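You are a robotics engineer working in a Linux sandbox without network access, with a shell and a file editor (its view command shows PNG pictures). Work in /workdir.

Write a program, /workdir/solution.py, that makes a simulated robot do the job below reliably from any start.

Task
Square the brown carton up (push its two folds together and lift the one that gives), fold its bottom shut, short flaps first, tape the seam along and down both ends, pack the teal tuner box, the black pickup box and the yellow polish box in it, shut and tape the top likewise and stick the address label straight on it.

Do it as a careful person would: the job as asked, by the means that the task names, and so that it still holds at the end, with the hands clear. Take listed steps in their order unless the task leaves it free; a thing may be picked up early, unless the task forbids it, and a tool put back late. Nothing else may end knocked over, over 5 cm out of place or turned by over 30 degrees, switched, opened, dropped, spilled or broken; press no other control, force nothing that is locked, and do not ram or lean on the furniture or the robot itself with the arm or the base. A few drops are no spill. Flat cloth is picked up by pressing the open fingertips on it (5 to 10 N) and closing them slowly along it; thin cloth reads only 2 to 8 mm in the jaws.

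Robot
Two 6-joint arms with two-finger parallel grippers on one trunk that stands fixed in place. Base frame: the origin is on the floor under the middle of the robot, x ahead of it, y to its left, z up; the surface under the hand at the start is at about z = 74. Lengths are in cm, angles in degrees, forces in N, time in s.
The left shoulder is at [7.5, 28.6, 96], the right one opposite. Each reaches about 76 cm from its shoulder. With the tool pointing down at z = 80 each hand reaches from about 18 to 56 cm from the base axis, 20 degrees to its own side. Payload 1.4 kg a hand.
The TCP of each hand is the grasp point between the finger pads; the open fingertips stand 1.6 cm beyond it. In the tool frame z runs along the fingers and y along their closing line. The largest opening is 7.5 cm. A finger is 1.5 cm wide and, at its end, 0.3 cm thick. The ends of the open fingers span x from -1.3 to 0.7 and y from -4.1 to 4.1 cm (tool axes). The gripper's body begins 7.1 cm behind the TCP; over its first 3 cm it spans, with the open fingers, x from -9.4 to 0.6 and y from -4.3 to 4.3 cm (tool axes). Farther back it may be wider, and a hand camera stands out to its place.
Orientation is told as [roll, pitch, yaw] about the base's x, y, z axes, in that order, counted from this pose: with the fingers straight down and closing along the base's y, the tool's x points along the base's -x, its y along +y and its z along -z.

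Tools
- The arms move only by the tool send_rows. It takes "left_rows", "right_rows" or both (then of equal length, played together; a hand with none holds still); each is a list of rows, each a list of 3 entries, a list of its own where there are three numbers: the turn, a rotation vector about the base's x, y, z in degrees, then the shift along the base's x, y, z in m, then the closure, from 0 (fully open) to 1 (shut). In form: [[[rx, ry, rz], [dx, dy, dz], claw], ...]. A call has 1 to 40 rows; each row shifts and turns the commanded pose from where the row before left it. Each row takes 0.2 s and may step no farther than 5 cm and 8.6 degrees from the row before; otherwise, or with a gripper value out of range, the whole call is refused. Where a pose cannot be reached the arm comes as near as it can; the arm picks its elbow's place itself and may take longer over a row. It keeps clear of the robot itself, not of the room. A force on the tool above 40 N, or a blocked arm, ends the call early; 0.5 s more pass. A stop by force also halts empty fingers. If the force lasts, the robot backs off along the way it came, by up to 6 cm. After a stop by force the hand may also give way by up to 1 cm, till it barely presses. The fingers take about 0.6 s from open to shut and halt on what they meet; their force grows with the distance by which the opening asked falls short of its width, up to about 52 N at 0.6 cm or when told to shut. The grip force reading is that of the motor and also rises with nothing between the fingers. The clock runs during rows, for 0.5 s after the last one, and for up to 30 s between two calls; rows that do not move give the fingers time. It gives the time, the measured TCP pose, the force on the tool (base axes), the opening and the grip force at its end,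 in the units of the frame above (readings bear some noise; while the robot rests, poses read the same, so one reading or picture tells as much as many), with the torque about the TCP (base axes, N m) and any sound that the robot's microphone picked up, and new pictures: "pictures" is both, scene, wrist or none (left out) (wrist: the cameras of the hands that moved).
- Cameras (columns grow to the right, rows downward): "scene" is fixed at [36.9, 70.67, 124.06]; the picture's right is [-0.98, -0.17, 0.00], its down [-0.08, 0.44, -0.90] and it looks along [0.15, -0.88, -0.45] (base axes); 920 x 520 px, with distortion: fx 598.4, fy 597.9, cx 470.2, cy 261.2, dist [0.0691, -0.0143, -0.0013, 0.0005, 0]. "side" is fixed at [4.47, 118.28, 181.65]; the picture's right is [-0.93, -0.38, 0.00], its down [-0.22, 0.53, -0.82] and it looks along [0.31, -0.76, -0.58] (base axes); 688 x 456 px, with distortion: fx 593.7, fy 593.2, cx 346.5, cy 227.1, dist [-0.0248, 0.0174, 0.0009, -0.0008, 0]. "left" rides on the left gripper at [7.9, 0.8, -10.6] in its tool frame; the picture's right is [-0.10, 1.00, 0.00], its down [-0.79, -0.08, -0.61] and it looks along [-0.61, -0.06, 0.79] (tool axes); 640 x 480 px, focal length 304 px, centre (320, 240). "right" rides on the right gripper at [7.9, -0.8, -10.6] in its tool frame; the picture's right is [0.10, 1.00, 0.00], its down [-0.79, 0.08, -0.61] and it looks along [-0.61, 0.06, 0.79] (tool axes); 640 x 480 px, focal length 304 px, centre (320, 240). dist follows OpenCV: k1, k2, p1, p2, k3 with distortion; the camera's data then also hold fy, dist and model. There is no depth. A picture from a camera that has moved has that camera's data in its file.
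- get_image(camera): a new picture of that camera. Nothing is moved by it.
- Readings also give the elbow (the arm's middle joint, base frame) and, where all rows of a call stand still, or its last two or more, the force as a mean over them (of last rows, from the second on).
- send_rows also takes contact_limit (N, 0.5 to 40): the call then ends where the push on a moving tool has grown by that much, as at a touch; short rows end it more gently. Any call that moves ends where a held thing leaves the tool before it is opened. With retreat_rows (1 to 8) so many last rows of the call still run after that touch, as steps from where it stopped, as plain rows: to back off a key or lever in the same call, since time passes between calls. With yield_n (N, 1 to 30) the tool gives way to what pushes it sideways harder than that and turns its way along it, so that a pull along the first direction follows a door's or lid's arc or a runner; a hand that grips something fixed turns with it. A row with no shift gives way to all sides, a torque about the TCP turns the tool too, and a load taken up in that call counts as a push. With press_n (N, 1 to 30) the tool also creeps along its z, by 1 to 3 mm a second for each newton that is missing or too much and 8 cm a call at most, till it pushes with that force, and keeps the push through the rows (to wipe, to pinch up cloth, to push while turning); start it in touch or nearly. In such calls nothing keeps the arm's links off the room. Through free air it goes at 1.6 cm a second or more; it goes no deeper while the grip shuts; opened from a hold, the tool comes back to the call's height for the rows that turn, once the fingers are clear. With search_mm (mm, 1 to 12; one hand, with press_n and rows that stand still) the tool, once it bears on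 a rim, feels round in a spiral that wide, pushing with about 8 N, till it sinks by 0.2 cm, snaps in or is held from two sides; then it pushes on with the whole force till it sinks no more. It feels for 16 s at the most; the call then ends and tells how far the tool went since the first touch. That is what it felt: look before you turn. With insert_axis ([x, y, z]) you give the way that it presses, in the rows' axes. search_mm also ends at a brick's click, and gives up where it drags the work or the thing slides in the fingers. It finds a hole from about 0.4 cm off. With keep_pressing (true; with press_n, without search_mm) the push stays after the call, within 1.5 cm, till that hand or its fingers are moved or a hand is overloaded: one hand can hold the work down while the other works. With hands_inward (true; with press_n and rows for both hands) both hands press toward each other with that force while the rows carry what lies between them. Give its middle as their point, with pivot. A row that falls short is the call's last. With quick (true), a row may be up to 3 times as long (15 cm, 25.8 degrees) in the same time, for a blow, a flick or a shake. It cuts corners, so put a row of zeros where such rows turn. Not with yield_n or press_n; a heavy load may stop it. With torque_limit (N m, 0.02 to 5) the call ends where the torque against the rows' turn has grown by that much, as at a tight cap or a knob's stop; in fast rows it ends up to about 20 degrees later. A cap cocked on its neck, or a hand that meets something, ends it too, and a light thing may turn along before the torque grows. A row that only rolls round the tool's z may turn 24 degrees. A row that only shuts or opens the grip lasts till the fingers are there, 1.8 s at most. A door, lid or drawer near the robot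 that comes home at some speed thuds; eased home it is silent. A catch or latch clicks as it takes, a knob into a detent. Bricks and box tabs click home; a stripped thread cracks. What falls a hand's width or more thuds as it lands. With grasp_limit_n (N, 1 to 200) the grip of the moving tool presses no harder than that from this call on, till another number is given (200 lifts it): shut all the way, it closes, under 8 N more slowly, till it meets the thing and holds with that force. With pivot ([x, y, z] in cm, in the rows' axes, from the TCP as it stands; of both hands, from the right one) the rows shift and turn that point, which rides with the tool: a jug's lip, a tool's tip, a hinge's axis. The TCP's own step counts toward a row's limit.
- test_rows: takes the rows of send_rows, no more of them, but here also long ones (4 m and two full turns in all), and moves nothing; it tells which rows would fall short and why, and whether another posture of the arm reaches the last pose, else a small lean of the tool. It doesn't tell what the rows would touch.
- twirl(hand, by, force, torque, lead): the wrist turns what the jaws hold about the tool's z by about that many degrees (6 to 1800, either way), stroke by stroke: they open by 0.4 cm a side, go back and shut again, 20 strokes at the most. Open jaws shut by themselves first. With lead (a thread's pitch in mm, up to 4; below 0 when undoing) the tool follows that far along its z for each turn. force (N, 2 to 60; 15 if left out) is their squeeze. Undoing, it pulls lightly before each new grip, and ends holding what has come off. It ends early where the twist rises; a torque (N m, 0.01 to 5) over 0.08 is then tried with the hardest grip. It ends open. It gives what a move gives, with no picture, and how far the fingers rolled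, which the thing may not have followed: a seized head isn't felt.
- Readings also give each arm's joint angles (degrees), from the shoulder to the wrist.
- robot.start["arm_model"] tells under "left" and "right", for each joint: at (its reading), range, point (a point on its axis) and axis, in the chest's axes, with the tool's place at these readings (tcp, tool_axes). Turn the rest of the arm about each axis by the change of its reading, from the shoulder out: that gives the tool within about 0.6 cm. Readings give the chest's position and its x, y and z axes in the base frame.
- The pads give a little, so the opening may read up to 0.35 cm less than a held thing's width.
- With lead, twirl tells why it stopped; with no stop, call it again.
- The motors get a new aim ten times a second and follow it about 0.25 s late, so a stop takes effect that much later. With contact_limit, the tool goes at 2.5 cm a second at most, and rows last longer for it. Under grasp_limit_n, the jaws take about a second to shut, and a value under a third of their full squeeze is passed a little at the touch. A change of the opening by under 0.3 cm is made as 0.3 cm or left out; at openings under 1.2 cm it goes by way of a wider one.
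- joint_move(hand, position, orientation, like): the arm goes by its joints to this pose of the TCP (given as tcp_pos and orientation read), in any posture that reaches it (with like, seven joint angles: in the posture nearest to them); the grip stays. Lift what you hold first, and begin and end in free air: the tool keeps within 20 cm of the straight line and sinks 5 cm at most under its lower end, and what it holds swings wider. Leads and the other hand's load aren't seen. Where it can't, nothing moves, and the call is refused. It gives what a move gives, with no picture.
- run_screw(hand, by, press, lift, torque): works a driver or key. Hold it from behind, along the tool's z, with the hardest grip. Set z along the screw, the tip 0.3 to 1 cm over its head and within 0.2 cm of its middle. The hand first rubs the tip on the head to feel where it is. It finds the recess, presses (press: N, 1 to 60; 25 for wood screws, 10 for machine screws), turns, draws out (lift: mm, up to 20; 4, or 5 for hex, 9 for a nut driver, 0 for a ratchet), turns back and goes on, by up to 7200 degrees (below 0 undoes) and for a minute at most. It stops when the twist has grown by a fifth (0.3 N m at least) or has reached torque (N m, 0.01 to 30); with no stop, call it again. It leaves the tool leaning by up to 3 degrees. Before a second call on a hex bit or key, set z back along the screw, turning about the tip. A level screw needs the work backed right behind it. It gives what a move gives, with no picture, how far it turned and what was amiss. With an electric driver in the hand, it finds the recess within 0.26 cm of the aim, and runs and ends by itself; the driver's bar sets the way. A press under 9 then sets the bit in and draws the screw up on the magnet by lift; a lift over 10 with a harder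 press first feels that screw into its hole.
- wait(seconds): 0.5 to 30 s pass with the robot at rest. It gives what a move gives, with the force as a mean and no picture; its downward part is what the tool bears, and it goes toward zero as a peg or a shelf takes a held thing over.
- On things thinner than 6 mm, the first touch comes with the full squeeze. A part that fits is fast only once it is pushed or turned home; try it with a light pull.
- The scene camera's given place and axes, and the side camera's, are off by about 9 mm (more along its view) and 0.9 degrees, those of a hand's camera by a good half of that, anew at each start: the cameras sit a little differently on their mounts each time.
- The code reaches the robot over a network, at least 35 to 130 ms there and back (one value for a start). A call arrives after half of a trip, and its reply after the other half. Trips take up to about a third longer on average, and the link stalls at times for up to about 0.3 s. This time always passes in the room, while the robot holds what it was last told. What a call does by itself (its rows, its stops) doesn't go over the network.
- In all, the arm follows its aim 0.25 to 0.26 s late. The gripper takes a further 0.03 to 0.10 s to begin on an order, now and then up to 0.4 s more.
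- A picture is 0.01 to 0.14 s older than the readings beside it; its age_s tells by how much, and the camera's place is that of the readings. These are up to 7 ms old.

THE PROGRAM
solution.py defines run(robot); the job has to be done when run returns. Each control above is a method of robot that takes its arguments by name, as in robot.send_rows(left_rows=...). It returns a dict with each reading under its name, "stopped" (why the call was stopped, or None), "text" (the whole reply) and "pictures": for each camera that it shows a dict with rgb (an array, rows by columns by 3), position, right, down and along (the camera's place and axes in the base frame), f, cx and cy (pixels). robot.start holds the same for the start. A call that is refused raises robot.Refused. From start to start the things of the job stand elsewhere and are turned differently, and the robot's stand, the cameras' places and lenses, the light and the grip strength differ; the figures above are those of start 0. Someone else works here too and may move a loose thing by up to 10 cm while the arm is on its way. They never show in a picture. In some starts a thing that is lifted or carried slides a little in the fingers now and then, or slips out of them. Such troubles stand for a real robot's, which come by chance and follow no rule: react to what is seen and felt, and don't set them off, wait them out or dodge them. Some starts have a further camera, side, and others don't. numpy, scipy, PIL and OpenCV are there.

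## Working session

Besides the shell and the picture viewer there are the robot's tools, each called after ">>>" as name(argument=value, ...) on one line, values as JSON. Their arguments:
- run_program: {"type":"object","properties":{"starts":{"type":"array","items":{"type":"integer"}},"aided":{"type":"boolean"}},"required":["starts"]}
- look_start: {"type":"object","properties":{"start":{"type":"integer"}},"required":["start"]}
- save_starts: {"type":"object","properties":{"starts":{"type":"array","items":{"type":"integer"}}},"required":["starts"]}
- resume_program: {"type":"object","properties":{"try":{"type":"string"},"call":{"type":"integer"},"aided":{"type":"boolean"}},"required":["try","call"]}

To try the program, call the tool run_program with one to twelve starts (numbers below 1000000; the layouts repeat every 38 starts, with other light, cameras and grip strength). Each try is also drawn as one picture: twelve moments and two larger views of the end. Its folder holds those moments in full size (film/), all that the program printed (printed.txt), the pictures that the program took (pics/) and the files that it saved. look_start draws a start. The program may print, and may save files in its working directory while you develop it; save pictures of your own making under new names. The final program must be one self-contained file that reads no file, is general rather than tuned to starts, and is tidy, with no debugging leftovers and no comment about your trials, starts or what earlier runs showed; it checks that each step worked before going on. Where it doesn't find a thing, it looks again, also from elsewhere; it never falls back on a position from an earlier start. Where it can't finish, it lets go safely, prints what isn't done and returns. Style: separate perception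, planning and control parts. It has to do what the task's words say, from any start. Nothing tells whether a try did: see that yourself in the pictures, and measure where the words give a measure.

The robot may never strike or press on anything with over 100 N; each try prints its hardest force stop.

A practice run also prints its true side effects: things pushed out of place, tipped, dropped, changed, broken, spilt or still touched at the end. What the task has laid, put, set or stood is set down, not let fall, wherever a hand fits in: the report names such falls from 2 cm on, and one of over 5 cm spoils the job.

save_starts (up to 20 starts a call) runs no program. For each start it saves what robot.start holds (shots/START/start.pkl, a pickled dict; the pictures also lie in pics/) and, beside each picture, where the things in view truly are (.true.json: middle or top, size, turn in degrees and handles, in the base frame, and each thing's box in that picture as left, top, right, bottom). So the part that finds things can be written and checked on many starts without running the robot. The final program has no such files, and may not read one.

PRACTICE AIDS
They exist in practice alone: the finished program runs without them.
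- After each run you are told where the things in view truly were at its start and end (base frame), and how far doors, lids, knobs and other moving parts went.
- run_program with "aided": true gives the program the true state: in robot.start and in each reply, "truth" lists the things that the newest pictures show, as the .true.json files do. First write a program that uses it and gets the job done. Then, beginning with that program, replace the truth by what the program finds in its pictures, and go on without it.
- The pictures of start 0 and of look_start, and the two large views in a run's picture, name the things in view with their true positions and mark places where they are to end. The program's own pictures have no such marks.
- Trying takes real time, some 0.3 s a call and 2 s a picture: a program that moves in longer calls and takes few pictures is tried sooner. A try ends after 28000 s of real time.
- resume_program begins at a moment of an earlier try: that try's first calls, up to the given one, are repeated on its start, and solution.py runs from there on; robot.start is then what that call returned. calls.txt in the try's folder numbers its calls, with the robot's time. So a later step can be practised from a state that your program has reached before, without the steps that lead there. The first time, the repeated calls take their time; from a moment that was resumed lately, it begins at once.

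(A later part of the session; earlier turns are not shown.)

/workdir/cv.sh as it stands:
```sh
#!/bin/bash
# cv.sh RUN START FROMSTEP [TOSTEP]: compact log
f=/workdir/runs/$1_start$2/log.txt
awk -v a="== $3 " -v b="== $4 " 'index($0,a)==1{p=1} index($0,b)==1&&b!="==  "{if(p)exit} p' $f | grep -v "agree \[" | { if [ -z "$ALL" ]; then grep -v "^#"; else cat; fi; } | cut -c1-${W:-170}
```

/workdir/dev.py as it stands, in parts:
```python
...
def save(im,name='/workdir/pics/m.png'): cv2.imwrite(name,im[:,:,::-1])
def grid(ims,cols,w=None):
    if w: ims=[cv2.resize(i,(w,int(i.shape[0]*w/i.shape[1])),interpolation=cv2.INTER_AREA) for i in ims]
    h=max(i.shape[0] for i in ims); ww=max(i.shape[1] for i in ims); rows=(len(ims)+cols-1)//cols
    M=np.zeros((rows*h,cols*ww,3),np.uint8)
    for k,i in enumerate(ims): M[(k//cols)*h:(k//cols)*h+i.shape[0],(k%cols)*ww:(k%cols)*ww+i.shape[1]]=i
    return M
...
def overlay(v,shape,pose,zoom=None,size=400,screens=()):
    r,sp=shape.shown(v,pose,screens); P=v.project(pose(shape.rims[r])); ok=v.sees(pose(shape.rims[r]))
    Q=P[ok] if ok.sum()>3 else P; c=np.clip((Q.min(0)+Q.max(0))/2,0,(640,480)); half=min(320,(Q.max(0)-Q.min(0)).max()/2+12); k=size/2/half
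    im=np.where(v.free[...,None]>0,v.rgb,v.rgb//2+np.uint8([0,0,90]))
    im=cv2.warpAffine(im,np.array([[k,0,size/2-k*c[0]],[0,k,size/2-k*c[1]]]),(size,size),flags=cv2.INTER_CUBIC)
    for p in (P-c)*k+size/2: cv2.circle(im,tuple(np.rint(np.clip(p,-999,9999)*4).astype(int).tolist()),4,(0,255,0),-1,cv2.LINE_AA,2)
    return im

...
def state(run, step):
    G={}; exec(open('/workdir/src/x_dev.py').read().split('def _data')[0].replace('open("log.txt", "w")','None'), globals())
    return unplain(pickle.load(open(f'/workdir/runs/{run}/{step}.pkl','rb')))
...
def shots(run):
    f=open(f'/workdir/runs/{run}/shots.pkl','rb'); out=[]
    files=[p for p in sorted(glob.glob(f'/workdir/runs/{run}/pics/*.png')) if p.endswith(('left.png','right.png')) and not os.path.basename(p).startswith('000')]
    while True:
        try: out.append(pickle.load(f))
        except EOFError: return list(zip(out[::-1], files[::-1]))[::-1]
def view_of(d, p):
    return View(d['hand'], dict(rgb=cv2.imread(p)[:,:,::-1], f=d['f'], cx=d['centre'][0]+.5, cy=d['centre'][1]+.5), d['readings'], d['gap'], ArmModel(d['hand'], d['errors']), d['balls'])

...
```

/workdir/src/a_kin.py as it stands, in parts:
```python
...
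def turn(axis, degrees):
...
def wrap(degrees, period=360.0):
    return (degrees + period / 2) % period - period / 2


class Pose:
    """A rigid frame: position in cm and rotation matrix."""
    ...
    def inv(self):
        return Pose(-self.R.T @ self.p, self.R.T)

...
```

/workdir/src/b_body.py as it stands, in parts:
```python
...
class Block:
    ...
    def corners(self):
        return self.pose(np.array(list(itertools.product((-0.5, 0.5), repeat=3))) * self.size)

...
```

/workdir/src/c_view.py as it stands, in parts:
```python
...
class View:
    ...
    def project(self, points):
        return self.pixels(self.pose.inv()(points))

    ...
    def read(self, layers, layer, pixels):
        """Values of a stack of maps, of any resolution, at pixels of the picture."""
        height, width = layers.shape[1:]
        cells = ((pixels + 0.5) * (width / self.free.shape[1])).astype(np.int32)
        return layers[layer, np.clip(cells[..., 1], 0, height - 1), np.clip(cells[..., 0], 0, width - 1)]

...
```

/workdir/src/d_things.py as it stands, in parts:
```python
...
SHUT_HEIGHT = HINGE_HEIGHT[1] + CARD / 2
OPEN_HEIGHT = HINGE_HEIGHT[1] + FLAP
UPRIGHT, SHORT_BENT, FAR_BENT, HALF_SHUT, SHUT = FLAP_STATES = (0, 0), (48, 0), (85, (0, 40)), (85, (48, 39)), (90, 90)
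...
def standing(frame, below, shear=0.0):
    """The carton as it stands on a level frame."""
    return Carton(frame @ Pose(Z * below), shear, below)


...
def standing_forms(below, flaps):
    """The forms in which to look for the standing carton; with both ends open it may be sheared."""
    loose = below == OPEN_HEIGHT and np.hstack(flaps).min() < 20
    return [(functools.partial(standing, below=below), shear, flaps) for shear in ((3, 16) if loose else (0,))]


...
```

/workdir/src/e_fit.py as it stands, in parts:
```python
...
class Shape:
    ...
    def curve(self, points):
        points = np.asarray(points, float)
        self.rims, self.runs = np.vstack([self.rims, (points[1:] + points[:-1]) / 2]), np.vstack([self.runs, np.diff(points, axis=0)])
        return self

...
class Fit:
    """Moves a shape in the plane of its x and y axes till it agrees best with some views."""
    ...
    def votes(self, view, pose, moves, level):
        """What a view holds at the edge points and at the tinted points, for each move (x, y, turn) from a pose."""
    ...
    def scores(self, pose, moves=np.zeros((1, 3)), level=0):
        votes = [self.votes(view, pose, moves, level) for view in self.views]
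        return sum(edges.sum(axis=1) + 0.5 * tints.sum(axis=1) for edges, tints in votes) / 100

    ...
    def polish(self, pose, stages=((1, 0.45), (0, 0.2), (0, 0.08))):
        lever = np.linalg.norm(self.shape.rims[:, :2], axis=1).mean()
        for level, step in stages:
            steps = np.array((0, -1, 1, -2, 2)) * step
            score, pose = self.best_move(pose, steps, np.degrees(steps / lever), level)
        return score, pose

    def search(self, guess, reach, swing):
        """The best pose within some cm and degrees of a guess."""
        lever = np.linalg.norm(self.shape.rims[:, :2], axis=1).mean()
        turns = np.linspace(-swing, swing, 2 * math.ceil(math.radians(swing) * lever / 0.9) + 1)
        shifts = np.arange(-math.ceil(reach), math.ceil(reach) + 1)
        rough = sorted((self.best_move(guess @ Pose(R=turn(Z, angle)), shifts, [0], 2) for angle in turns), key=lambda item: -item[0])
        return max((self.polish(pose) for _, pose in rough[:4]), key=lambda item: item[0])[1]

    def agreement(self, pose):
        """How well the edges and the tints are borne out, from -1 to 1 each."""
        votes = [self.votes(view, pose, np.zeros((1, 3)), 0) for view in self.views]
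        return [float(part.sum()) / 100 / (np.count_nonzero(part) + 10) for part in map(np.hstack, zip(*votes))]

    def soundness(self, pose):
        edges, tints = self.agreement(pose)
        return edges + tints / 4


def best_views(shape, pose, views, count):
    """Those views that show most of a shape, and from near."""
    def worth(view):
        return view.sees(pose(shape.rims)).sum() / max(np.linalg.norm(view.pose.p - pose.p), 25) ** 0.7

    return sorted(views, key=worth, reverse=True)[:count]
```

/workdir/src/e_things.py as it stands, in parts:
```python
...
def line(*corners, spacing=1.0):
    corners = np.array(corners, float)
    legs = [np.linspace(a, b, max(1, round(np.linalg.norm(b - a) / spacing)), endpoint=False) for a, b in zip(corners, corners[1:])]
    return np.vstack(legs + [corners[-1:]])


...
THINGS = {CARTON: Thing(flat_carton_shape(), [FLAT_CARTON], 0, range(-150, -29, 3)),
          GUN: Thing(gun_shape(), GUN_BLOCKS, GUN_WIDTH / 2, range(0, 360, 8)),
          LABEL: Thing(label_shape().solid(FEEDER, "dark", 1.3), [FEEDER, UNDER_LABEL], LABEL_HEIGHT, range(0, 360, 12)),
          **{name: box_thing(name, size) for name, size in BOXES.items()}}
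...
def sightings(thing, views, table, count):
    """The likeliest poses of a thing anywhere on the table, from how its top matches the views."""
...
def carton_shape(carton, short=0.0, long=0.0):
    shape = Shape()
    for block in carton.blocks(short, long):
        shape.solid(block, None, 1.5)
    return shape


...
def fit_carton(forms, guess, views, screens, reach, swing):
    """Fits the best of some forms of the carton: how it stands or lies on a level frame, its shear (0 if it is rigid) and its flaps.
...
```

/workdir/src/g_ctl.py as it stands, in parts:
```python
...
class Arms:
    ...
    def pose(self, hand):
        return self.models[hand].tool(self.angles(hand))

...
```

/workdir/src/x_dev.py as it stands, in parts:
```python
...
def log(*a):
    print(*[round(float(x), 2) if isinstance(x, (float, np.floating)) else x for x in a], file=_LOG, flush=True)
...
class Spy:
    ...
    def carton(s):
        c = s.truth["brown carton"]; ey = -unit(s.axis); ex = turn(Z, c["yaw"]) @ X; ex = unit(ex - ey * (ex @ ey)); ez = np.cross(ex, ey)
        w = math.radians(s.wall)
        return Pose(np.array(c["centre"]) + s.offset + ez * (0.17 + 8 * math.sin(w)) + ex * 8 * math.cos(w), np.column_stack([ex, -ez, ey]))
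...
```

```bash
cd /workdir; cat > /tmp/q.py <<'E'
exec(open('/workdir/dev.py').read())
import re
V=lambda s: np.array(s.split(),float)
out=[]
for f in sorted(glob.glob('/workdir/runs/09[5-9]_start*/log.txt')):
    t=open(f).read()
    for step in ('tape','tape2'):
        if f'== {step} ' not in t: continue
        s=t.split(f'== {step} ')[1].split('\n== ')[0]
        for a in s.split('after hold_down')[1:]:
            tr=re.findall(r'TRUE \[(.*?)\] (\S+)',a); m=re.findall(r'stroke miss \[(.*?)\] R \[(.*?)\] felt \[(.*?)\]',a)
            if len(m)<3 or len(tr)<2: continue
            pre=a.split('hold ease')[0]
            d=turn(Z,float(tr[0][1])).T@(V(tr[1][0])-V(tr[0][0]))
            F=re.findall(r'r \[.*?\] F(\d+)',a)
            out.append((V(m[1][0])[0], f.split('/')[3]+' '+step, d[:2], V(m[3][0]) if len(m)>3 else None, V(m[6][0])[0] if len(m)>6 else None,V(m[7][0])[0] if len(m)>7 else None, V(m[8][0])[0] if len(m)>8 else None,F[:1], re.findall(r'MISHAP (.{25})',pre)[:1]))
out.sort(key=lambda o:o[0])
for o in out[::4][:12]+out[-26:]: print(*o)
print(len(out))
E
python3 /tmp/q.py | cut -c1-170
```

```text
0.4 096_start59 tape2 [-0.14 -2.47] [-0.1 -0.3  0.1] 1.0 -0.1 -0.2 ['19'] ['the tape does not lie alo']
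0.7 096_start72 tape2 [0.14 0.02] [-0.4  0.1 -0.1] 0.9 -0.4 -0.4 ['23'] []
0.8 095_start63 tape2 [ 0.08 -0.06] [-0.1 -0.4  0.3] 0.8 -0.4 -0.5 ['17'] []
0.9 096_start57 tape2 [ 0.08 -0.06] [-0.2 -0.2  0.1] 0.7 -0.4 -0.5 ['19'] []
0.9 097_start88 tape2 [-0.06 -0.08] [-0.2 -0.5  0.5] 0.4 -0.4 -0.4 ['22'] []
0.9 098_start77 tape2 [0. 0.] [-0.1 -0.5  0.7] 0.8 0.0 0.1 ['16'] []
1.0 095_start60 tape2 [ 0.08 -0.06] [-0.4 -0.9  1.1] 0.8 -0.2 -0.1 ['19'] []
1.0 096_start71 tape2 [0.06 0.08] [-0.1 -0.5  0.5] 1.3 -0.1 -0.1 ['22'] []
1.0 097_start112 tape2 [0.06 0.08] [-0.2 -0.2 -0. ] 1.0 -0.3 -0.3 ['20'] []
1.1 095_start60 tape [0.06 0.08] [-0.3 -0.3  0.2] 0.8 -0.3 -0.4 ['19'] []
1.1 096_start70 tape2 [0.14 0.02] [-0.  -0.2  0.3] 0.5 0.1 -0.1 ['20'] []
1.2 096_start59 tape [-0.13  0.34] [-0.1 -0.4  0.3] 0.8 -0.0 -0.2 ['16'] []
1.2 096_start74 tape [0.06 0.08] [-0.1 -0.  -0.2] 0.7 -0.4 -0.4 ['18'] []
1.2 097_start105 tape [0.06 0.08] [-0.  -0.4  0.5] 0.8 -0.1 -0.1 ['19'] []
1.2 097_start78 tape [-0.04  0.28] [-0.1 -0.7  0.8] 0.6 0.3 0.3 ['19'] []
1.2 097_start88 tape [0.12 0.16] [-0.2 -0.4  0.5] 0.9 -0.2 -0.2 ['20'] []
1.3 095_start54 tape [0.12 0.16] [-0.1 -0.4  0.3] 0.9 -0.2 -0.2 ['19'] []
1.3 095_start55 tape [0.03 0.36] [-0.1 -0.6  0.6] 0.7 0.2 0.3 ['18'] []
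1.3 095_start61 tape [0.32 0.26] [ 0.   0.  -0.1] 0.7 0.0 -0.0 ['15'] ['the tape does not lie alo']
1.3 095_start61 tape [0. 0.] [-0.  -0.5  0.5] 0.8 0.1 0.1 ['18'] []
1.3 096_start57 tape [0.26 0.18] [-0.2 -0.3  0. ] 0.6 -0.3 -0.4 ['19'] []
1.3 096_start69 tape [0.2 0.1] [ 0.1 -0.3  0.2] 1.0 -0.1 -0.2 ['16'] []
1.3 096_start71 tape [0.12 0.16] [-0.2 -0.4  0.4] 1.1 0.0 0.1 ['18'] []
1.3 097_start76 tape [0.06 0.08] [-0.2 -0.4  0.4] 0.6 -0.0 -0.1 ['20'] []
1.3 098_start131 tape2 [0. 0.] [ 0.1 -0.5  0.6] 0.9 -0.0 -0.0 ['15'] []
1.4 095_start64 tape [0.1 0.3] [-0.2 -0.1  0.1] 0.9 0.0 0.0 ['20'] []
1.4 095_start65 tape [0.04 0.22] [-0.2 -0.4  0.2] 0.6 -0.1 -0.2 ['19'] []
1.4 096_start68 tape [0.18 0.24] [ 0.1 -0.9  0.9] 0.7 0.3 0.3 ['19'] []
1.4 097_start112 tape [0.4 0.2] [ 0.  -0.3 -0. ] 0.9 -0.0 -0.0 ['16'] []
1.6 098_start79 tape [0.86 0.01] [-0.  -0.8  1. ] 0.9 0.7 0.7 ['17'] []
1.7 098_start135 tape [0.83 0.23] [-0.2 -0.8  0.6] 0.7 0.5 0.6 ['16'] []
1.7 098_start77 tape [0.74 0.32] [-0.1 -0.2 -0.1] 0.7 0.3 0.4 ['16'] []
1.8 098_start131 tape [1.03 0.25] [-0.1 -0.2  0.2] 0.7 0.4 0.3 ['16'] []
1.8 098_start94 tape [1.28 0.04] None None None None ['14'] ['the roller has left its t']
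1.9 098_start85 tape [ 1.02 -0.11] None None None None ['17'] ['the roller has left its t']
2.0 098_start94 tape [ 1.36 -0.02] None None None None ['14'] ['the roller has left its t']
2.1 098_start135 tape [-3.05  2.43] [-0.  -0.5  0.5] 1.1 -1.2 None ['16'] ['the roller has left its t']
2.3 098_start94 tape [ 1.86 -0.02] None None None None ['14'] ['the roller has left its t']
72
```

```bash
cd /workdir; diff <(sed -n '/^HOLD_FORCE/,/^def aside_options/p' runs/097_start76/solution.py) <(sed -n '/^HOLD_FORCE/,/^def aside_options/p' runs/098_start94/solution.py); sed -n '/^def hold_stations/,$p' src/f2_flaps.py; grep -n "HOLD_FORCE" src/*.py | cut -c1-140; sed -n '/def hold_down/,$p' src/h2_folding.py; grep -h "hold ease" runs/09[678]_start*/log.txt | awk '{print $NF}' | sort | uniq -c
```

```text
91c91
<     for along, lean, stagger in itertools.product((5, 3, 7, 1), (42, 34, 48), (3.0, 3.8)):
---
>     for along, lean, stagger in itertools.product((5, 3, 7, 1), (42, 48, 54), (3.0, 3.8)):
def hold_stations(far):
    """How far the hand has turned, the angles of the near and the far flap, and the force, while both are pressed down."""
    springy = far < TAPED_DOWN
    return (0, (48, np.clip(far, 28, 48)), 0.0), (0, (62, 54), 4.0 * springy), (0.4, (77, 73), 9.0 * springy), (1, (90, 90), HOLD_FORCE)


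def hold_options(carton, stations):
    """Ways to press both long flaps down together; the hand turns as they sink, to keep its arm beside the seam."""
    for along, lean, stagger in itertools.product((5, 3, 7, 1), (42, 48, 54), (3.0, 3.8)):
        aims = [holding_aim(carton, along, lean, stagger * share, angles, force) for share, angles, force in stations]
        yield abs(along - 5) / 8 + abs(stagger - 3) / 2 + abs(lean - 42) / 30, [aims[0].away(Z * 4)] + aims + [aims[-1].away(Z * 1.5)]


def aside_options(carton, lifted):
    """Ways for that hand to make way for the roller and press on the far flap, beside the seam."""
    for along, way, lean, twist in itertools.product((2, -1, -4), (240, 255), (20, 30, 40), (-30, 0, 30, 60, 90)):
        axes = carton.pose.R @ turn(Z, way) @ turn(Y, lean) @ turn(Z, twist) @ TOOL_DOWN
        over, down = (pressing_aim(carton, axes, along, -5.2, *station) for station in ((1.5, 0), (0, HOLD_FORCE)))
        yield (lean + abs(twist - 30) / 6) / 60 + abs(along - 2) / 6, [lifted.toward(over, 0.5), over, down]


def plan_short_flaps(room, carton):
    """The aims with which the left and the right hand fold the short flaps in."""
    stations = {"left": [(angle, 6.4, 4.0) for angle in (0, 20, 40, 60, 75, 75, 75)],
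                "right": [(0, 6.6, 3.8), (20, 6.6, 3.8), (40, 6.6, 3.8), (60, 6.4, 3.8), (78, 6.1, 3.8), (90, 5.3, 1.5), (102, 4.6, 1.5)]}
    touched = {hand: [squared(carton, angle).blocks(max(20, angle)) for angle, _, _ in some[:1] * 2 + some] for hand, some in stations.items()}
    offsets = [2.5, 1.5, 3.5] if carton.shear <= NEARLY_SQUARE else [1.5, 0.5, 2.5]
    left = room.choose("left", fold_options(carton, 0, 1, stations["left"], offsets[:2]), ignore=[CARTON], touched=touched["left"])
    others = [aim.posture("left") for aim in left[:-1] + [span_aim(carton, 92)]]
    right = room.choose("right", fold_options(carton, 0, -1, stations["right"], offsets), others, ignore=[CARTON], touched=touched["right"])
    return left, right


def plan_far_flap(room, carton, start, left):
    """The right hand's aims at the far long flap: near it, about it, and at each of its angles. The last come with the near flap down."""
    angles = [start] * 2 + far_flap_angles(start)
    touched = [carton.blocks(92, (-4, angle))[:-1] if angle <= PINCHED_UP_TO else [] for angle in angles]
    others = [left if angle <= PINCHED_UP_TO else None for angle in angles]
    return room.choose("right", pinch_options(carton, start), others, ignore=[CARTON], touched=touched, enough=2.5)


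def plan_near_flap(room, carton, far):
    """The left hand's aims that push the near long flap down while the right hand holds the far one, and keep it down after."""
    stations = [(angle, reach, 4.5) for angle, reach in ((0, 6.9), (12, 7.0), (24, 7.0), (38, 7.0), (56, 6.8), (74, 6.5), (91, 6.2))]
    touched = [carton.blocks(92, (max(20, angle), PINCHED_UP_TO)) for angle, _, _ in stations[:1] * 2 + stations]
    right = [aim.posture("right") for aim in far]
    options = fold_options(carton, 1, 1, stations, [-1, 1, 3])
    return room.choose("left", options, right[:1] * 8 + [Sweep(right)], ignore=[CARTON], touched=touched, enough=2.0)
src/f2_flaps.py:8:HOLD_FORCE = 15.0
src/f2_flaps.py:93:    return (0, (48, np.clip(far, 28, 48)), 0.0), (0, (62, 54), 4.0 * springy), (0.4, (77, 73), 9.0 * springy), (1, (90, 9
src/f2_flaps.py:107:        over, down = (pressing_aim(carton, axes, along, -5.2, *station) for station in ((1.5, 0), (0, HOLD_FORCE)))
src/h3_taping.py:104:        braces = [arms.aim["right"].changed(push=-Z * HOLD_FORCE - aim.push * vec(BRACING, BRACING, 0)) for aim in aims
    def hold_down(self, taped):
        """Leaves the right hand pressing on the seam, which may bear some tape. Returns its aims for moving beside it."""
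        arms = self.arms
        hold, aside = plan_hold(self.room, self.eyes.carton, max(self.eyes.flaps[1, 1], 48 * taped))
        arms.rest("left")
        arms.travel("right", hold[0])
        arms.settle("right")
        arms.move({"right": hold[1:]}, 0.8)
        before = self.eyes.carton.pose
        shift, spin = before.gap(self.eyes.standing(SHUT, hands=["left"]).pose)
        if arms.miss("right")[2] > 1.2 or np.linalg.norm(arms.miss("right")) > 2.4 or shift > 1.5 or spin > 6 or not taped and self.eyes.flaps[1].min() < 65:
            raise Trouble("the flaps do not go down")
        return aside
     22 48
      1 54
```

```bash
cd /workdir; for r in 097_start76 097_start105 096_start57 098_start94 098_start85 098_start131 098_start84 098_start113; do echo $r; sed -n '/== tape /,/== turn/p' runs/$r/log.txt | grep -A0 "hold ease" | head -1; sed -n '/== tape /,/== turn/p' runs/$r/log.txt | grep -B2 -m1 "after hold_down" | cut -c1-120; sed -n '/== tape /,/== turn/p' runs/$r/log.txt | grep -B1 -m2 "stroke miss" | cut -c1-120; done
```

```text
097_start76
   SEEN [42.3 -1.8 87.2] 35.6 shear 0 [90 90 90 90] agree 0.21 views 1 cpu 0.4
   TRUE [42.4 -1.4 87.1] 35.0 up 180 wall 90.1 B [90, 90, 89, 90] T [1, 0, 2, 0]
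   after hold_down [ 0.2 -0.2  0.3] [-0.8 -0.8 -0. ]
#161 t312 l [ 30.5  -9.7 108.4] F8 g2.19 r [45.4  0.6 92.4] F20 g4.79 w 90.3  heard: rip
   stroke miss [1.2 0.1 0. ] R [-1.1 -0.1 -0.1] felt [ 6.7 -0.8 -0.8]
#162 t314 l [ 30.6  -9.6 112. ] F9 g2.19 r [45.6  0.7 92.5] F19 g4.79 w 90.3  heard: rip
   stroke miss [ 1.3  0.3 -0.3] R [-0.8 -0.  -0.1] felt [6.2 1.1 1.2]
097_start105
   SEEN [42.3 -1.7 87.2] 37.2 shear 0 [90 84 90 93] agree 0.19 views 1 cpu 0.41
   TRUE [42.1 -1.4 87.1] 39.0 up 180 wall 89.3 B [90, 90, 89, 90] T [1, 0, 2, 1]
   after hold_down [ 0.1 -0.1  0. ] [-0.7 -0.9 -0. ]
#159 t309 l [ 30.8 -10.  108.9] F10 g2.18 r [45.3  0.6 92.4] F19 g4.82 w 89.5  heard: rip
   stroke miss [ 1.2 -0.1 -0.1] R [-1.1 -0.1 -0.1] felt [5.2 7.2 5.7]
#160 t311 l [ 30.6  -9.7 112.6] F9 g2.18 r [45.3  0.6 92.4] F20 g4.83 w 89.5  heard: rip
   stroke miss [ 1.2  0.4 -0.1] R [-1.1 -0.1 -0.1] felt [6.5 0.8 1.2]
096_start57
   SEEN [42.7 -2.1 87.2] 36.5 shear 0 [90 90 93 90] agree 0.24 views 1 cpu 0.45
   TRUE [42.5 -1.9 87.1] 36.0 up 180 wall 89.7 B [90, 90, 90, 90] T [0, 0, 2, 1]
   after hold_down [-0.1 -0.1  0. ] [-0.2 -0.8 -0.1]
#184 t355 l [ 30.9 -10.2 108.9] F7 g2.19 r [46.6  0.3 92.5] F19 g4.83 w 89.9  heard: rip
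   stroke miss [ 1.1  0.1 -0. ] R [-0.4 -0.6 -0. ] felt [6.3 2.2 1.2]
#185 t357 l [ 31.  -10.1 112.4] F9 g2.19 r [46.6  0.4 92.5] F16 g4.83 w 89.9  heard: rip
   stroke miss [ 1.3  0.1 -0.3] R [-0.3 -0.6 -0. ] felt [ 4.6 13.8  9.2]
098_start94
   hold ease 0.91 lean 48
   SEEN [42.4 -2.2 87.2] 35.9 shear 0 [90 90 93 90] agree 0.26 views 1 cpu 0.3
   TRUE [42.2 -2.1 87.1] 37.0 up 180 wall 89.0 B [90, 90, 90, 90] T [1, 0, 1, 1]
   after hold_down [-0.1 -0.   0.1] [ 0.7 -0.1 -0.1]
#159 t308 l [ 30.8 -10.1 109.1] F8 g2.17 r [44.6 -0.6 92.5] F14 g3.48 w 88.9  heard: rip
   stroke miss [1.8 0.3 0.1] R [-0.2 -0.2 -0.1] felt [ 6.5 -2.5 -2. ]
#160 t310 l [ 30.7 -10.1 112.8] F9 g2.17 r [44.6 -0.6 92.5] F15 g3.48 w 88.9  heard: rip
   stroke miss [ 1.8  0.4 -0. ] R [-0.2 -0.2 -0.1] felt [ 6.7 -3.6 -2.8]
098_start85
   hold ease 1.42 lean 48
   SEEN [42.8 -2.6 87.2] 35.2 shear 0 [90 90 93 90] agree 0.22 views 1 cpu 0.29
   TRUE [43.  -2.3 87.1] 35.0 up 180 wall 88.7 B [90, 90, 90, 90] T [1, 0, 2, 1]
   after hold_down [ 0.1 -0.1 -0.2] [ 0.3 -0.1 -0.2]
#156 t296 l [ 31.1 -10.2 108.3] F9 g2.17 r [44.7 -0.9 92.5] F17 g4.06 w 88.7  heard: rip
   stroke miss [ 1.9  0.5 -0.1] R [-0.5  0.2 -0. ] felt [ 6.2 -2.4 -1.3]
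#157 t299 l [ 31.1 -10.2 111.7] F9 g2.17 r [44.7 -0.9 92.5] F17 g4.06 w 88.7  heard: rip
   stroke miss [ 1.9  0.6 -0.7] R [-0.6  0.3 -0.1] felt [4.8 5.8 4.8]
098_start131
   hold ease 1.53 lean 48
   SEEN [42.8 -1.3 87.2] 35.6 shear 0 [90 90 93 90] agree 0.28 views 1 cpu 0.26
   TRUE [43.  -1.1 87.1] 35.0 up 180 wall 89.3 B [90, 90, 90, 90] T [0, 0, 2, 0]
   after hold_down [ 0.2 -0.1 -0.1] [ 0.6 -0.1  0.1]
#180 t343 l [ 31.   -9.1 108.7] F8 g2.2 r [45.1  0.7 92.6] F16 g4.06 w 89.3  heard: rip
   stroke miss [1.8 0.3 0.1] R [ 0.  -0.1  0.1] felt [ 6.3 -5.2 -4. ]
#181 t345 l [ 31.1  -9.  112.3] F11 g2.17 r [45.1  0.7 92.6] F16 g4.06 w 89.3  heard: rip
   stroke miss [ 1.8  0.4 -0.1] R [ 0.  -0.1  0.1] felt [ 6.1 -4.  -2.6]
098_start84
   hold ease 1.09 lean 48
   SEEN [43.  -1.3 87.2] 36.7 shear 0 [90 90 90 90] agree 0.27 views 1 cpu 0.28
   TRUE [42.8 -1.2 87.1] 37.0 up 180 wall 89.5 B [90, 90, 90, 90] T [0, 0, 2, 1]
   after hold_down [-0.2 -0.   0.1] [ 0.8 -0.  -0. ]
#176 t330 l [ 31.   -9.6 108.7] F8 g2.2 r [45.5  0.6 92.6] F16 g4.03 w 89.4  heard: rip
   stroke miss [0.8 0.1 0.1] R [-0.1 -0.1 -0.2] felt [ 7.7 -6.9 -5.2]
#177 t332 l [ 31.1  -9.7 112.2] F10 g2.2 r [45.5  0.6 92.6] F16 g4.03 w 89.4  heard: rip
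   stroke miss [ 0.9  0.2 -0.2] R [-0.1 -0.1 -0.2] felt [ 7.2 -2.3 -1.5]
098_start113
   hold ease 1.16 lean 48
   SEEN [42.7 -1.8 87.2] 36.4 shear 0 [90 90 93 90] agree 0.28 views 1 cpu 0.28
   TRUE [42.3 -1.7 87.1] 38.0 up 180 wall 89.7 B [90, 90, 90, 90] T [0, 0, 1, 1]
   after hold_down [-0.1  0.2  0.2] [ 0.4  0.1 -0. ]
#175 t342 l [ 30.9  -9.9 108.5] F10 g2.18 r [44.6  0.4 92.5] F17 g4.31 w 89.7  heard: rip
   stroke miss [ 1.   0.2 -0. ] R [-0.1  0.2 -0.1] felt [ 6.9 -0.1  0. ]
#176 t345 l [ 30.8  -9.9 112. ] F9 g2.18 r [44.6  0.4 92.6] F17 g4.31 w 89.7  heard: rip
   stroke miss [ 1.   0.4 -0.4] R [-0.1  0.2  0. ] felt [6.3 3.4 2.9]
```

```bash
cd /workdir; ALL=1 ./cv.sh 098 135 tape2 | grep -B6 -m1 "SEEN \[38.4" | cut -c1-100; cat > /tmp/q.py <<'E'
exec(open('/workdir/dev.py').read())
S=shots('098_start135'); n0=int(sys.argv[1])
S=[(d,p) for d,p in S if d['n']>=n0][:2]; V=[view_of(d,p) for d,p in S]; print([d['n'] for d,p in S])
ims=[]
for xy,yaw in (((38.4,2.3),40.7),((40.1,.5),40.7)):
    c=standing(Pose((*xy,74),turn(Z,yaw)),SHUT_HEIGHT); sh=carton_shape(standing(Pose(),SHUT_HEIGHT),90,90)
    f=Fit(sh,V); sc,p=f.polish(c.ground); print(sc,p.p,f.agreement(p),[f.scores(p,level=l) for l in (0,1,2)])
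    ims+=[overlay(v,sh,p,size=450) for v in V]
save(grid(ims,2))
E

```

```text
#468 t912 l [32.4 16.3 74.9] F2 g5.98 w 89.2 
#469 t914 l [32.4 16.2 81.1] F2 g5.98 w 89.2 
   note tape gun [35.7 21. ] 39 err [-0.5 -0.6] 1.0
   note tape gun [36.  21.4] 39 err [-0.2 -0.2] 0.7
#471 t916 l [29.   8.2 97. ] F1 g5.98 w 89.2 
#473 t918 r [34.6 -9.4 98.4] F3 g0.0 w 89.2 
   SEEN [38.4  2.3 79.3] 40.7 shear 0 [90 90 90 87] agree 0.15 views 2 cpu 0.88
```

```bash
cd /workdir; python3 /tmp/q.py 472; sed -n '1,101p' src/c_view.py
```

```text
[472, 474]
48.56 [38.4  2.3 74. ] [np.float64(0.15614147909967846), np.float64(0.0)] [array([48.56]), array([44.8]), array([38.2])]
44.64 [40.02  0.53 74.  ] [np.float64(0.13486404833836857), np.float64(0.0)] [array([44.64]), array([52.14]), array([54.44])]


# ---------------------------------------------------------------- perception: pictures

TINTS = {"card": ((0.14, 0.62), (-0.85, -0.22), (2.5, 9)), "tape": ((0.3, 1.0), (-9, -0.8), (2.5, 9)),
         "red": ((0.55, 9), (-0.5, 9), (2.5, 9)), "teal": ((-9, -0.12), (-0.3, 0.3), (2.5, 9)),
         "yellow": ((0.05, 0.5), (-9, -0.85), (3, 9)), "dark": ((-0.15, 0.24), (-0.26, 0.3), (0, 5.15)),
         "white": ((-0.12, 0.17), (-0.25, 0.2), (4.75, 9))}
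EDGE_TURNS = 8
EDGE_FLOOR = (0.15, 0.25, 0.35)


def edge_turn(run):
    """Which of a view's edge maps holds the edges that run along the given directions in the picture."""
    return np.rint(np.arctan2(run[..., 0], -run[..., 1]) / np.pi * EDGE_TURNS).astype(int) % EDGE_TURNS


class View:
    """One picture of a hand camera, with the joint readings and the opening of the jaws at which it was taken."""

    def __init__(self, hand, picture, readings, gap, model, balls=(), slack=9):
        self.hand, self.readings, self.gap, self.balls = hand, readings, gap, balls
        self.rgb = np.ascontiguousarray(picture["rgb"], np.uint8)
        self.f, self.centre = float(picture["f"]), vec(picture["cx"] - 0.5, picture["cy"] - 0.5)
        self.pose = model.camera(readings)
        self.mask(model, slack)

    def mask(self, model, slack=9):
        """Masks the hand itself, with some pixels to spare, and the balls that stand for what else of the robot is in the way."""
        self.free, self.maps = np.ones(self.rgb.shape[:2], np.uint8), {}
        fingers = FINGER_OUTLINE[:, :3] + np.outer(FINGER_OUTLINE[:, 3], Y * self.gap)
        for part in (fingers[FINGER_OUTLINE[:, 3] > 0], fingers[FINGER_OUTLINE[:, 3] < 0], CARRIAGE.corners()):
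            cv2.fillPoly(self.free, [cv2.convexHull(self.pixels(model.mount.inv()(part)).astype(np.int32))], 0)
        for *middle, radius in self.balls:
            place = self.pose.inv()(middle)
            if place[2] > max(radius + 1, np.linalg.norm(place) / 2):
                cv2.circle(self.free, tuple(map(int, self.pixels(place))), int(self.f * radius / place[2]), 0, -1)
        self.free = cv2.erode(self.free, np.ones((slack, slack), np.uint8))

    def project(self, points):
        return self.pixels(self.pose.inv()(points))

    def pixels(self, local):
        return self.centre + self.f * local[..., :2] / np.maximum(local[..., 2:], 0.5)

    def local_rays(self, pixels):
        flat = (np.asarray(pixels, float) - self.centre) / self.f
        rays = np.concatenate([flat, np.ones(flat.shape[:-1] + (1,))], axis=-1)
        return rays / np.linalg.norm(rays, axis=-1, keepdims=True)

    def read(self, layers, layer, pixels):
        """Values of a stack of maps, of any resolution, at pixels of the picture."""
        height, width = layers.shape[1:]
        cells = ((pixels + 0.5) * (width / self.free.shape[1])).astype(np.int32)
        return layers[layer, np.clip(cells[..., 1], 0, height - 1), np.clip(cells[..., 0], 0, width - 1)]

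    def sees(self, points):
        return self.read(self.packed("free", lambda: [self.free.astype(np.float32)]), 0, self.project(points)) > 0

    def packed(self, key, make):
        """A stack of maps from -100 to 100, zero on the rim and where the robot is in the way."""
        if key not in self.maps:
            layers = np.array([np.rint(100 * layer).astype(np.int8) for layer in make()])
            free = cv2.resize(self.free * 255, layers.shape[:0:-1], interpolation=cv2.INTER_AREA) > 200
            free[[0, -1]] = free[:, [0, -1]] = False
            self.maps[key] = layers * free
        return self.maps[key]

    def chroma(self, rgb):
        """Logarithms of red and of blue over green, and of the brightness."""
        red, green, blue = cv2.split(np.log(rgb.astype(np.float32) + 6))
        return red - green, blue - green, (red + green + blue) / 3

    def tints(self):
        """For each tint, how well the pixels have it."""
        def make():
            channels = self.chroma(cv2.pyrDown(self.rgb))
            for ranges in TINTS.values():
                inside = [np.minimum(value - low, high - value) / soft for value, (low, high), soft in zip(channels, ranges, (0.04, 0.05, 0.15))]
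                yield np.clip(np.min(inside, axis=0), -1, 1)

        return self.packed("tints", make)

    def edges(self, level):
        """For each direction across an edge, how well the pixels lie on one; higher levels forgive more."""
        def sharp():
            channels = [cv2.GaussianBlur(c, (0, 0), blur) * gain for c, blur, gain in
                        zip(self.chroma(cv2.add(self.rgb, (12, 12, 12, 0))), (1.4, 1.4, 0.9), (1.0, 0.8, 1.0))]
            slopes = [(cv2.Sobel(c, -1, 1, 0, scale=1 / 8), cv2.Sobel(c, -1, 0, 1, scale=1 / 8)) for c in channels]
            xx, xy, yy = (cv2.GaussianBlur(sum(s[i] * s[j] for s in slopes), (0, 0), 0.7) for i, j in ((0, 0), (0, 1), (1, 1)))
            size = np.sqrt(xx + yy)
            height = (size / (cv2.dilate(size, np.ones((5, 5), np.uint8)) + 0.008)) ** 2 / (xx + yy + 1e-9)
            for angle in 2 * np.pi * np.arange(EDGE_TURNS) / EDGE_TURNS:
                yield height * np.maximum((xx - yy) * math.cos(angle) + 2 * xy * math.sin(angle), 0) - EDGE_FLOOR[0]

        def widened():
            for layer in self.edges(level - 1):
                wide = cv2.dilate(layer.astype(np.float32) / 100, np.ones((3, 3), np.uint8))
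                yield cv2.pyrDown(wide) + EDGE_FLOOR[level - 1] - EDGE_FLOOR[level]

        return self.packed(level, widened if level else sharp)
```

View /workdir/pics/m.png

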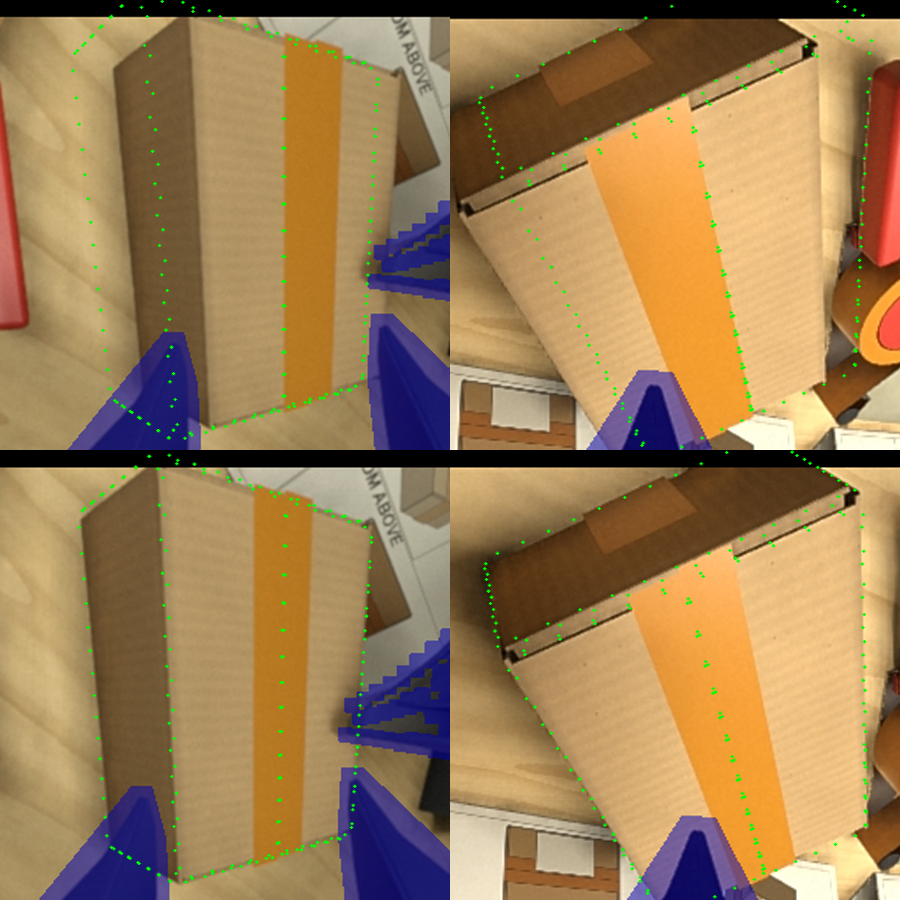

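```bash
cd /workdir; cat > /tmp/q.py <<'E'
exec(open('/workdir/dev.py').read())
import re
from multiprocessing import Pool
V_=lambda s: np.array(s.split(),float)
old=carton_shape
def variant(kind):
    def f(carton, short=0.0, long=0.0):
        s=old(carton,short,long)
        if kind and np.min(long)>80:
            loc=carton.pose.inv()(s.rims); seam=(abs(loc[:,1])<1.0)&(loc[:,2]>4)&(abs(s.runs@carton.pose.R[:,0])>1)
            s.rims,s.runs=s.rims[~seam],s.runs[~seam]
            for y in {1:(),2:(0,),3:(0,2.4,-2.4)}[kind]: s.curve(carton.pose(line((-10.8,y,SHUT_HEIGHT),(10.8,y,SHUT_HEIGHT),spacing=1.5)))
        return s
    return f
def work(run):
    global carton_shape
    L=open(f'/workdir/runs/{run}/log.txt').read().split('\n'); S=shots(run); n=0; out=[]; step=''
    for k,l in enumerate(L):
        if l.startswith('=='): step=l.split()[1]
        if l.startswith('#'): n=int(l.split()[0][1:])
        m=re.match(r'   SEEN \[(.*?)\] (\S+) shear 0 \[(.*?)\] agree (\S+) views (\d)',l)
        if not m or step not in ('tape','tape2','label'): continue
        t=re.match(r'   TRUE \[(.*?)\] (\S+) up (\d+) wall \S+ B \[(.*?)\] T \[(.*?)\]',L[k+1])
        if not t: continue
        fl=V_((t[4] if t[3]=='180' else t[5]).replace(',',' '))
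        if fl.min()<85: continue
        vs=[view_of(d,p) for d,p in [x for x in S if x[0]['n']<=n+1][-int(m[5]):]]
        below=OPEN_HEIGHT if t[3]=='180' else SHUT_HEIGHT; T=Pose((*V_(t[1])[:2],74),turn(Z,float(t[2]))); row=[]
        for kind in range(4):
            carton_shape=variant(kind)
            fr,c,fp,ag=fit_carton(standing_forms(below,SHUT),T@Pose((.4,.3,0),turn(Z,1)),vs,[],3,10); e=T.inv()(fr.p); row.append((e[0],e[1],wrap(fr.yaw-T.yaw),ag,fp[1].min()))
        out.append((run,step,len(vs),row))
    return out
runs=[f.split('/')[3] for f in sorted(glob.glob('/workdir/runs/09[78]_start*/log.txt'))]
with Pool(2) as p: R=sum(p.map(work,runs),[])
pickle.dump(R,open('/tmp/R.pkl','wb'))
for nv in (1,2):
    A=np.array([r[3] for r in R if (r[2]==1)==(nv==1)]); print('views',nv,len(A))
    for k in range(4): print(k,'rms',np.sqrt((A[:,k,:3]**2).mean(0)),'max',abs(A[:,k,:3]).max(0),'agree',np.percentile(A[:,k,3],(0,10,50)),'flapmin',np.percentile(A[:,k,4],(0,10,50)))
E
OMP_NUM_THREADS=1 timeout 560 python3 /tmp/q.py; nproc
```

```text
views 1 43
0 rms [0.24 0.16 0.71] max [0.6  0.4  1.71] agree [0.16 0.21 0.26] flapmin [18.  87.6 90. ]
1 rms [0.24 0.19 0.66] max [0.6  0.41 1.43] agree [0.19 0.21 0.26] flapmin [18.  87.6 90. ]
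2 rms [0.23 0.18 0.67] max [0.6  0.41 1.67] agree [0.17 0.2  0.26] flapmin [18.  87.6 90. ]
3 rms [0.23 0.17 0.7 ] max [0.59 0.46 1.51] agree [0.12 0.16 0.21] flapmin [18.  87.6 90. ]
views 2 39
0 rms [0.19 0.4  0.7 ] max [0.43 2.41 1.57] agree [0.08 0.14 0.18] flapmin [18.  20.4 60. ]
1 rms [0.18 0.1  0.83] max [0.4  0.27 1.94] agree [0.08 0.13 0.18] flapmin [18. 18. 60.]
2 rms [0.19 0.11 0.8 ] max [0.41 0.3  2.  ] agree [0.07 0.14 0.18] flapmin [18. 21. 60.]
3 rms [0.18 0.11 0.75] max [0.42 0.3  1.92] agree [0.08 0.14 0.18] flapmin [18. 21. 60.]
2
```

```bash
cd /workdir; sed -n '1,125p' src/h4_packing.py; ALL=1 ./cv.sh 098 142 pack | sed -n '/in carton teal/,/MISHAP/p' | cut -c1-110; grep -m1 "note address" runs/098_start142/log.txt;  grep -m1 "note black" runs/098_start142/log.txt
```

```text
# ---------------------------------------------------------------- control: the boxes and the label

BOX_GRIP = 25.0
LABEL_GAP = 0.14


class Packing(Skill):
    """Puts the boxes into the carton with the right hand."""

    way_out = way_back = ()

    def pack(self, name):
        """Takes a box from the table into the carton, unless it is there."""
        eyes = self.eyes
        for attempt in range(10):
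            if name not in eyes.places:
                return
            if self.arms.load["right"] is not None:
                raise Trouble("the hand cannot set a box down")
            self.arms.rest("left")
            left = self.arms.posture("left")
            task = plan_berths(self.room, eyes.carton, eyes.flaps, name, left), name, eyes.places[name], left
            plan = plan_packing(self.room, *task)
            if not plan and attempt < 6 and self.nudge(name, plan_nudge(self.room, eyes.table, *task)):
                continue
            plan = plan or plan_packing(self.room, *task, least=0.1)
            if not plan:
                raise Trouble(f"the hand has no room to take the {name}")
            grasp, pick, berth = plan
            self.way_back = pick
            try:
                if self.pick_up(name, grasp, pick):
                    self.put_in(name, berth)
            except Halted:
                self.recover(name)
        raise Trouble(f"the hand does not get the {name} into the carton")

    def nudge(self, name, plan):
        """Slides a box out of a tight place, if there is a plan for that."""
        if plan:
            stages, there = plan
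            self.arms.travel("right", stages["above"][0])
            if self.eyes.stays(name, "right"):
                for stage, pace in DRAG_PACES:
                    self.arms.move({"right": stages[stage]}, pace)
                self.eyes.note(name, there)
                self.eyes.refresh(name, "right")
        return bool(plan)

    def holds(self, name):
        return -0.6 < self.arms.gap("right") - self.room.size(name)[1] < 0.9

    def pick_up(self, name, grasp, aims):
        arms = self.arms
        arms.travel("right", aims[0])
        if not self.eyes.stays(name, "right"):
            return False
        arms.move({"right": aims[1]}, 1.2)
        arms.settle("right")
        arms.grip("right", 0.0, grasp_limit_n=BOX_GRIP)
        if not self.holds(name):
            if abs(arms.gap("right") - self.room.size(name)[2]) < 0.3:
                self.eyes.tip(name)
            self.let_go(aims)
            return False
        self.room.blocks.pop(name)
        arms.load["right"] = placed(box_balls(self.room.size(name)), grasp.inv())
        arms.move({"right": aims[2].changed(gap=0.0)}, 1.5)
        return True

    def let_go(self, pick):
        self.arms.unload("right")
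        self.arms.move({"right": pick[1]}, rest=2)
        self.arms.move({"right": pick[0]}, 1.5)

    def put_in(self, name, aims):
        arms, down = self.arms, [aim.changed(gap=0.0) for aim in aims[:5]]
        arms.travel("right", down[0])
        self.way_out = aims[2::-1]
        for aim in down[:4]:
            arms.move({"right": aim}, 1.5)
            if not self.holds(name) or np.linalg.norm(arms.miss("right")) > 1.2:
                raise Halted(f"the {name} does not go into the carton")
            arms.settle("right", within=0.25)
        arms.move({"right": down[4].changed(push=-Z * 3)}, 0.5)
        arms.unload("right")
        self.eyes.forget(name)
        arms.grip("right", aims[5].gap + 0.2)
        arms.move({"right": aims[5:]}, 1.5)
        self.way_out = ()

    def back_out(self):
        """Draws the hand out of the carton by the way that it went in, and sets a box that it still holds back on the table."""
        arms = self.arms
        for aim in self.way_out:
            if aim.place[2] > arms.place("right")[2]:
                with contextlib.suppress(Halted):
                    arms.move({"right": aim.changed(gap=None)}, 1.2)
        self.way_out = ()
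        for _ in range(3):
            if arms.load["right"] is not None and arms.gap("right") > 3:
                with contextlib.suppress(Trouble):
                    self.put_back(self.way_back)

    def put_back(self, pick):
        """Lowers the box, which may have slid in the jaws, till it meets the table where it was taken."""
        arms = self.arms
        arms.travel("right", pick[2].changed(gap=0.0))
        arms.settle("right")
        with contextlib.suppress(Halted):
            arms.move({"right": pick[1].changed(gap=0.0)}, 0.5, contact_limit=15)
        if arms.place("right")[2] < pick[1].place[2] + 3:
            arms.unload("right")
            arms.grip("right", pick[1].gap)
            arms.move({"right": pick[0]}, 1.5)

    def recover(self, name):
        """Finds the box and the carton again after a mishap. A box that was lost over the carton's opening lies in it."""
        arms, eyes = self.arms, self.eyes
        if arms.gap("right") < 1.0:
            arms.unload("right")
        lost = arms.load["right"] is None and name not in self.room.blocks
        if lost and eyes.carton.hull(40).distances(arms.pose("right").p) < -2.5:
   in carton teal tuner box [ 3.8  3.6 -2.6] 0
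#230 t460 r [ 31.8 -28.5  80.1] F1 g6.59 w 89.6 
#232 t463 r [ 23.7 -26.4  91.7] F2 g6.59 w 89.6 
#234 t468 r [ 29.  -21.1  91.8] F2 g6.59 w 89.6 
   note black pickup box [ 68.6 -32.2] 92 err [46.1 -6. ] 0.4
!  MISHAP the hand has no room to take the black pickup box ['pack:3031', 'pack:2773']
   note address label [ 55.3 -33.1] 2 err [ 0.1 -0.4] 0.3
   note black pickup box [ 31.8 -29.5] 88 err [ 0.  -0.6] 0.1
```

```bash
cd /workdir; cat > /tmp/q.py <<'E'
exec(open('/workdir/dev.py').read())
S=[(d,p) for d,p in shots('098_start142') if 230<=d['n']<=235]; V=[view_of(d,p) for d,p in S]; print([d['n'] for d,p in S])
st=state('098_start142','pack'); table=st['eyes']['table']; print(table.corners()[0]); name='black pickup box'; th=THINGS[name]
screens=[b for n,bs in st['room']['blocks'].items() if n not in('table','surroundings',name,'teal tuner box') for b in bs]
ims=[]
for g in list(sightings(th,V,table,6))+[Pose((22.5,-26.2,th.height),turn(Z,92))]:
    f=Fit(th.shape,best_views(th.shape,g,V,6),screens); p=f.search(g,1,8); votes=[f.votes(v,p,np.zeros((1,3)),0) for v in V]
    print(g.p[:2],p.p[:2],round(p.yaw),np.round(f.agreement(p),2),round(f.soundness(p),2),[np.count_nonzero(e) for e,t in votes])
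for v in V:
    im=v.rgb.copy()
    for xy in ((22.5,-26.2),(68.6,-32.2)):
        for q in v.project(Pose((*xy,th.height),turn(Z,92))(th.shape.rims)): cv2.circle(im,tuple(np.clip(q,-999,9999).astype(int).tolist()),1,(0,255,0))
    ims.append(im)
save(grid(ims,3,440))
E
python3 /tmp/q.py; sed -n '125,197p' src/h4_packing.py
```

```text
[231, 233, 235]
[ 17.6 -50.   34. ]
[ 22.4 -25.4] [ 22.5 -26.2] 92 [0.3 0.3] 0.41 [np.int64(56), np.int64(50), np.int64(35)]
[ 52.4 -33.2] [ 54.6 -33.5] 78 [0.2 0. ] 0.21 [np.int64(0), np.int64(14), np.int64(4)]
[ 22.4 -21.8] [ 22.4 -23.7] 93 [0.2 0.3] 0.26 [np.int64(49), np.int64(53), np.int64(25)]
[ 65.  -26.6] [ 65.6 -29.2] 3 [0.3 0. ] 0.34 [np.int64(0), np.int64(23), np.int64(0)]
[ 23.  -29.6] [ 22.6 -28. ] 92 [0.2 0.1] 0.22 [np.int64(64), np.int64(57), np.int64(39)]
[ 69.2 -32. ] [ 68.6 -32.2] 92 [0.5 0.2] 0.49 [np.int64(0), np.int64(25), np.int64(0)]
[ 22.5 -26.2] [ 22.5 -26.2] 92 [0.3 0.3] 0.41 [np.int64(57), np.int64(50), np.int64(35)]
        if lost and eyes.carton.hull(40).distances(arms.pose("right").p) < -2.5:
            eyes.forget(name)
        if not self.way_out:
            arms.come_off("right")
        self.back_out()
        if name in eyes.places:
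            eyes.locate(name, [eyes.look_at("right", eyes.places[name].p, 26)])
        eyes.standing(UPRIGHT)


class Labelling(Skill):
    """Peels the label off its feeder with the right hand and sticks it on the carton with both."""

    held = None

    def peel(self):
        """Takes the label by its free end and draws it off. Notes how it is held, and the spot for it."""
        arms, eyes, deeper = self.arms, self.eyes, 0.0
        for _ in range(7):
            style, aims, spot = plan_label(self.room, eyes.carton, eyes.places[LABEL] @ Pose(X * deeper), arms.posture("left"))
            arms.travel("right", aims[0])
            if not eyes.stays(LABEL, "right"):
                continue
            arms.settle("right")
            arms.move({"right": aims[1]}, 0.8)
            arms.settle("right")
            amiss = self.pinch()
            if not amiss:
                self.held = style, spot
                arms.move({"right": aims[2]}, 0.5)
                return arms.move({"right": aims[3]}, 0.8)
            deeper += amiss
            arms.move({"right": aims[1]}, rest=2)
            arms.move({"right": aims[0]}, 1.0)
        raise Trouble("the hand does not get hold of it")

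    def pinch(self):
        """Shuts the jaws. Returns how much deeper they have to go, if they meet the feeder's lip or nothing.
        The label hardly shows in their opening, but it lifts the hand a little."""
        arms, height = self.arms, self.arms.pose("right").p[2]
        try:
            arms.grip("right", 0.0, grasp_limit_n=FULL_GRIP)
        except Halted:
            arms.grip("right", 0.0)
        if arms.gap("right") > LABEL_GAP:
            return -0.8
        return 0.0 if arms.gap("right") > 0 or arms.pose("right").p[2] > height + 0.05 else 0.6

    def lay(self):
        """Lays the label that the hand holds on its spot, and returns that."""
        arms, (style, spot) = self.arms, self.held
        lay, dabs = plan_laying(self.room, self.eyes.carton, spot, style)
        arms.load["right"] = placed(LABEL_BALLS, label_grasp(20, *style).inv())
        arms.travel("right", lay[0])
        arms.settle("right")
        arms.load["right"] = None
        arms.move({"right": lay[1:4]}, 0.8)
        arms.travel("left", dabs[0].away(Z * 2))
        arms.settle("left")
        arms.move({"left": dabs[:5]}, 0.8)
        self.held = None
        arms.move({"right": lay[4]}, rest=2)
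        arms.move({"right": lay[5]}, 0.6)
        arms.move({"right": lay[6], "left": dabs[5]}, 1.5)
        arms.rest("right")
        return spot

    def press(self, spot):
        arms = self.arms
        dabs = self.room.choose("left", dab_options(spot, sum(DAB_ROWS, [])), arms.posture("right"), ignore=[CARTON])
        arms.travel("left", dabs[0].away(Z))
        arms.settle("left")
        arms.move({"left": dabs + [dabs[-1].away(Z * 4)]}, 0.8)
```

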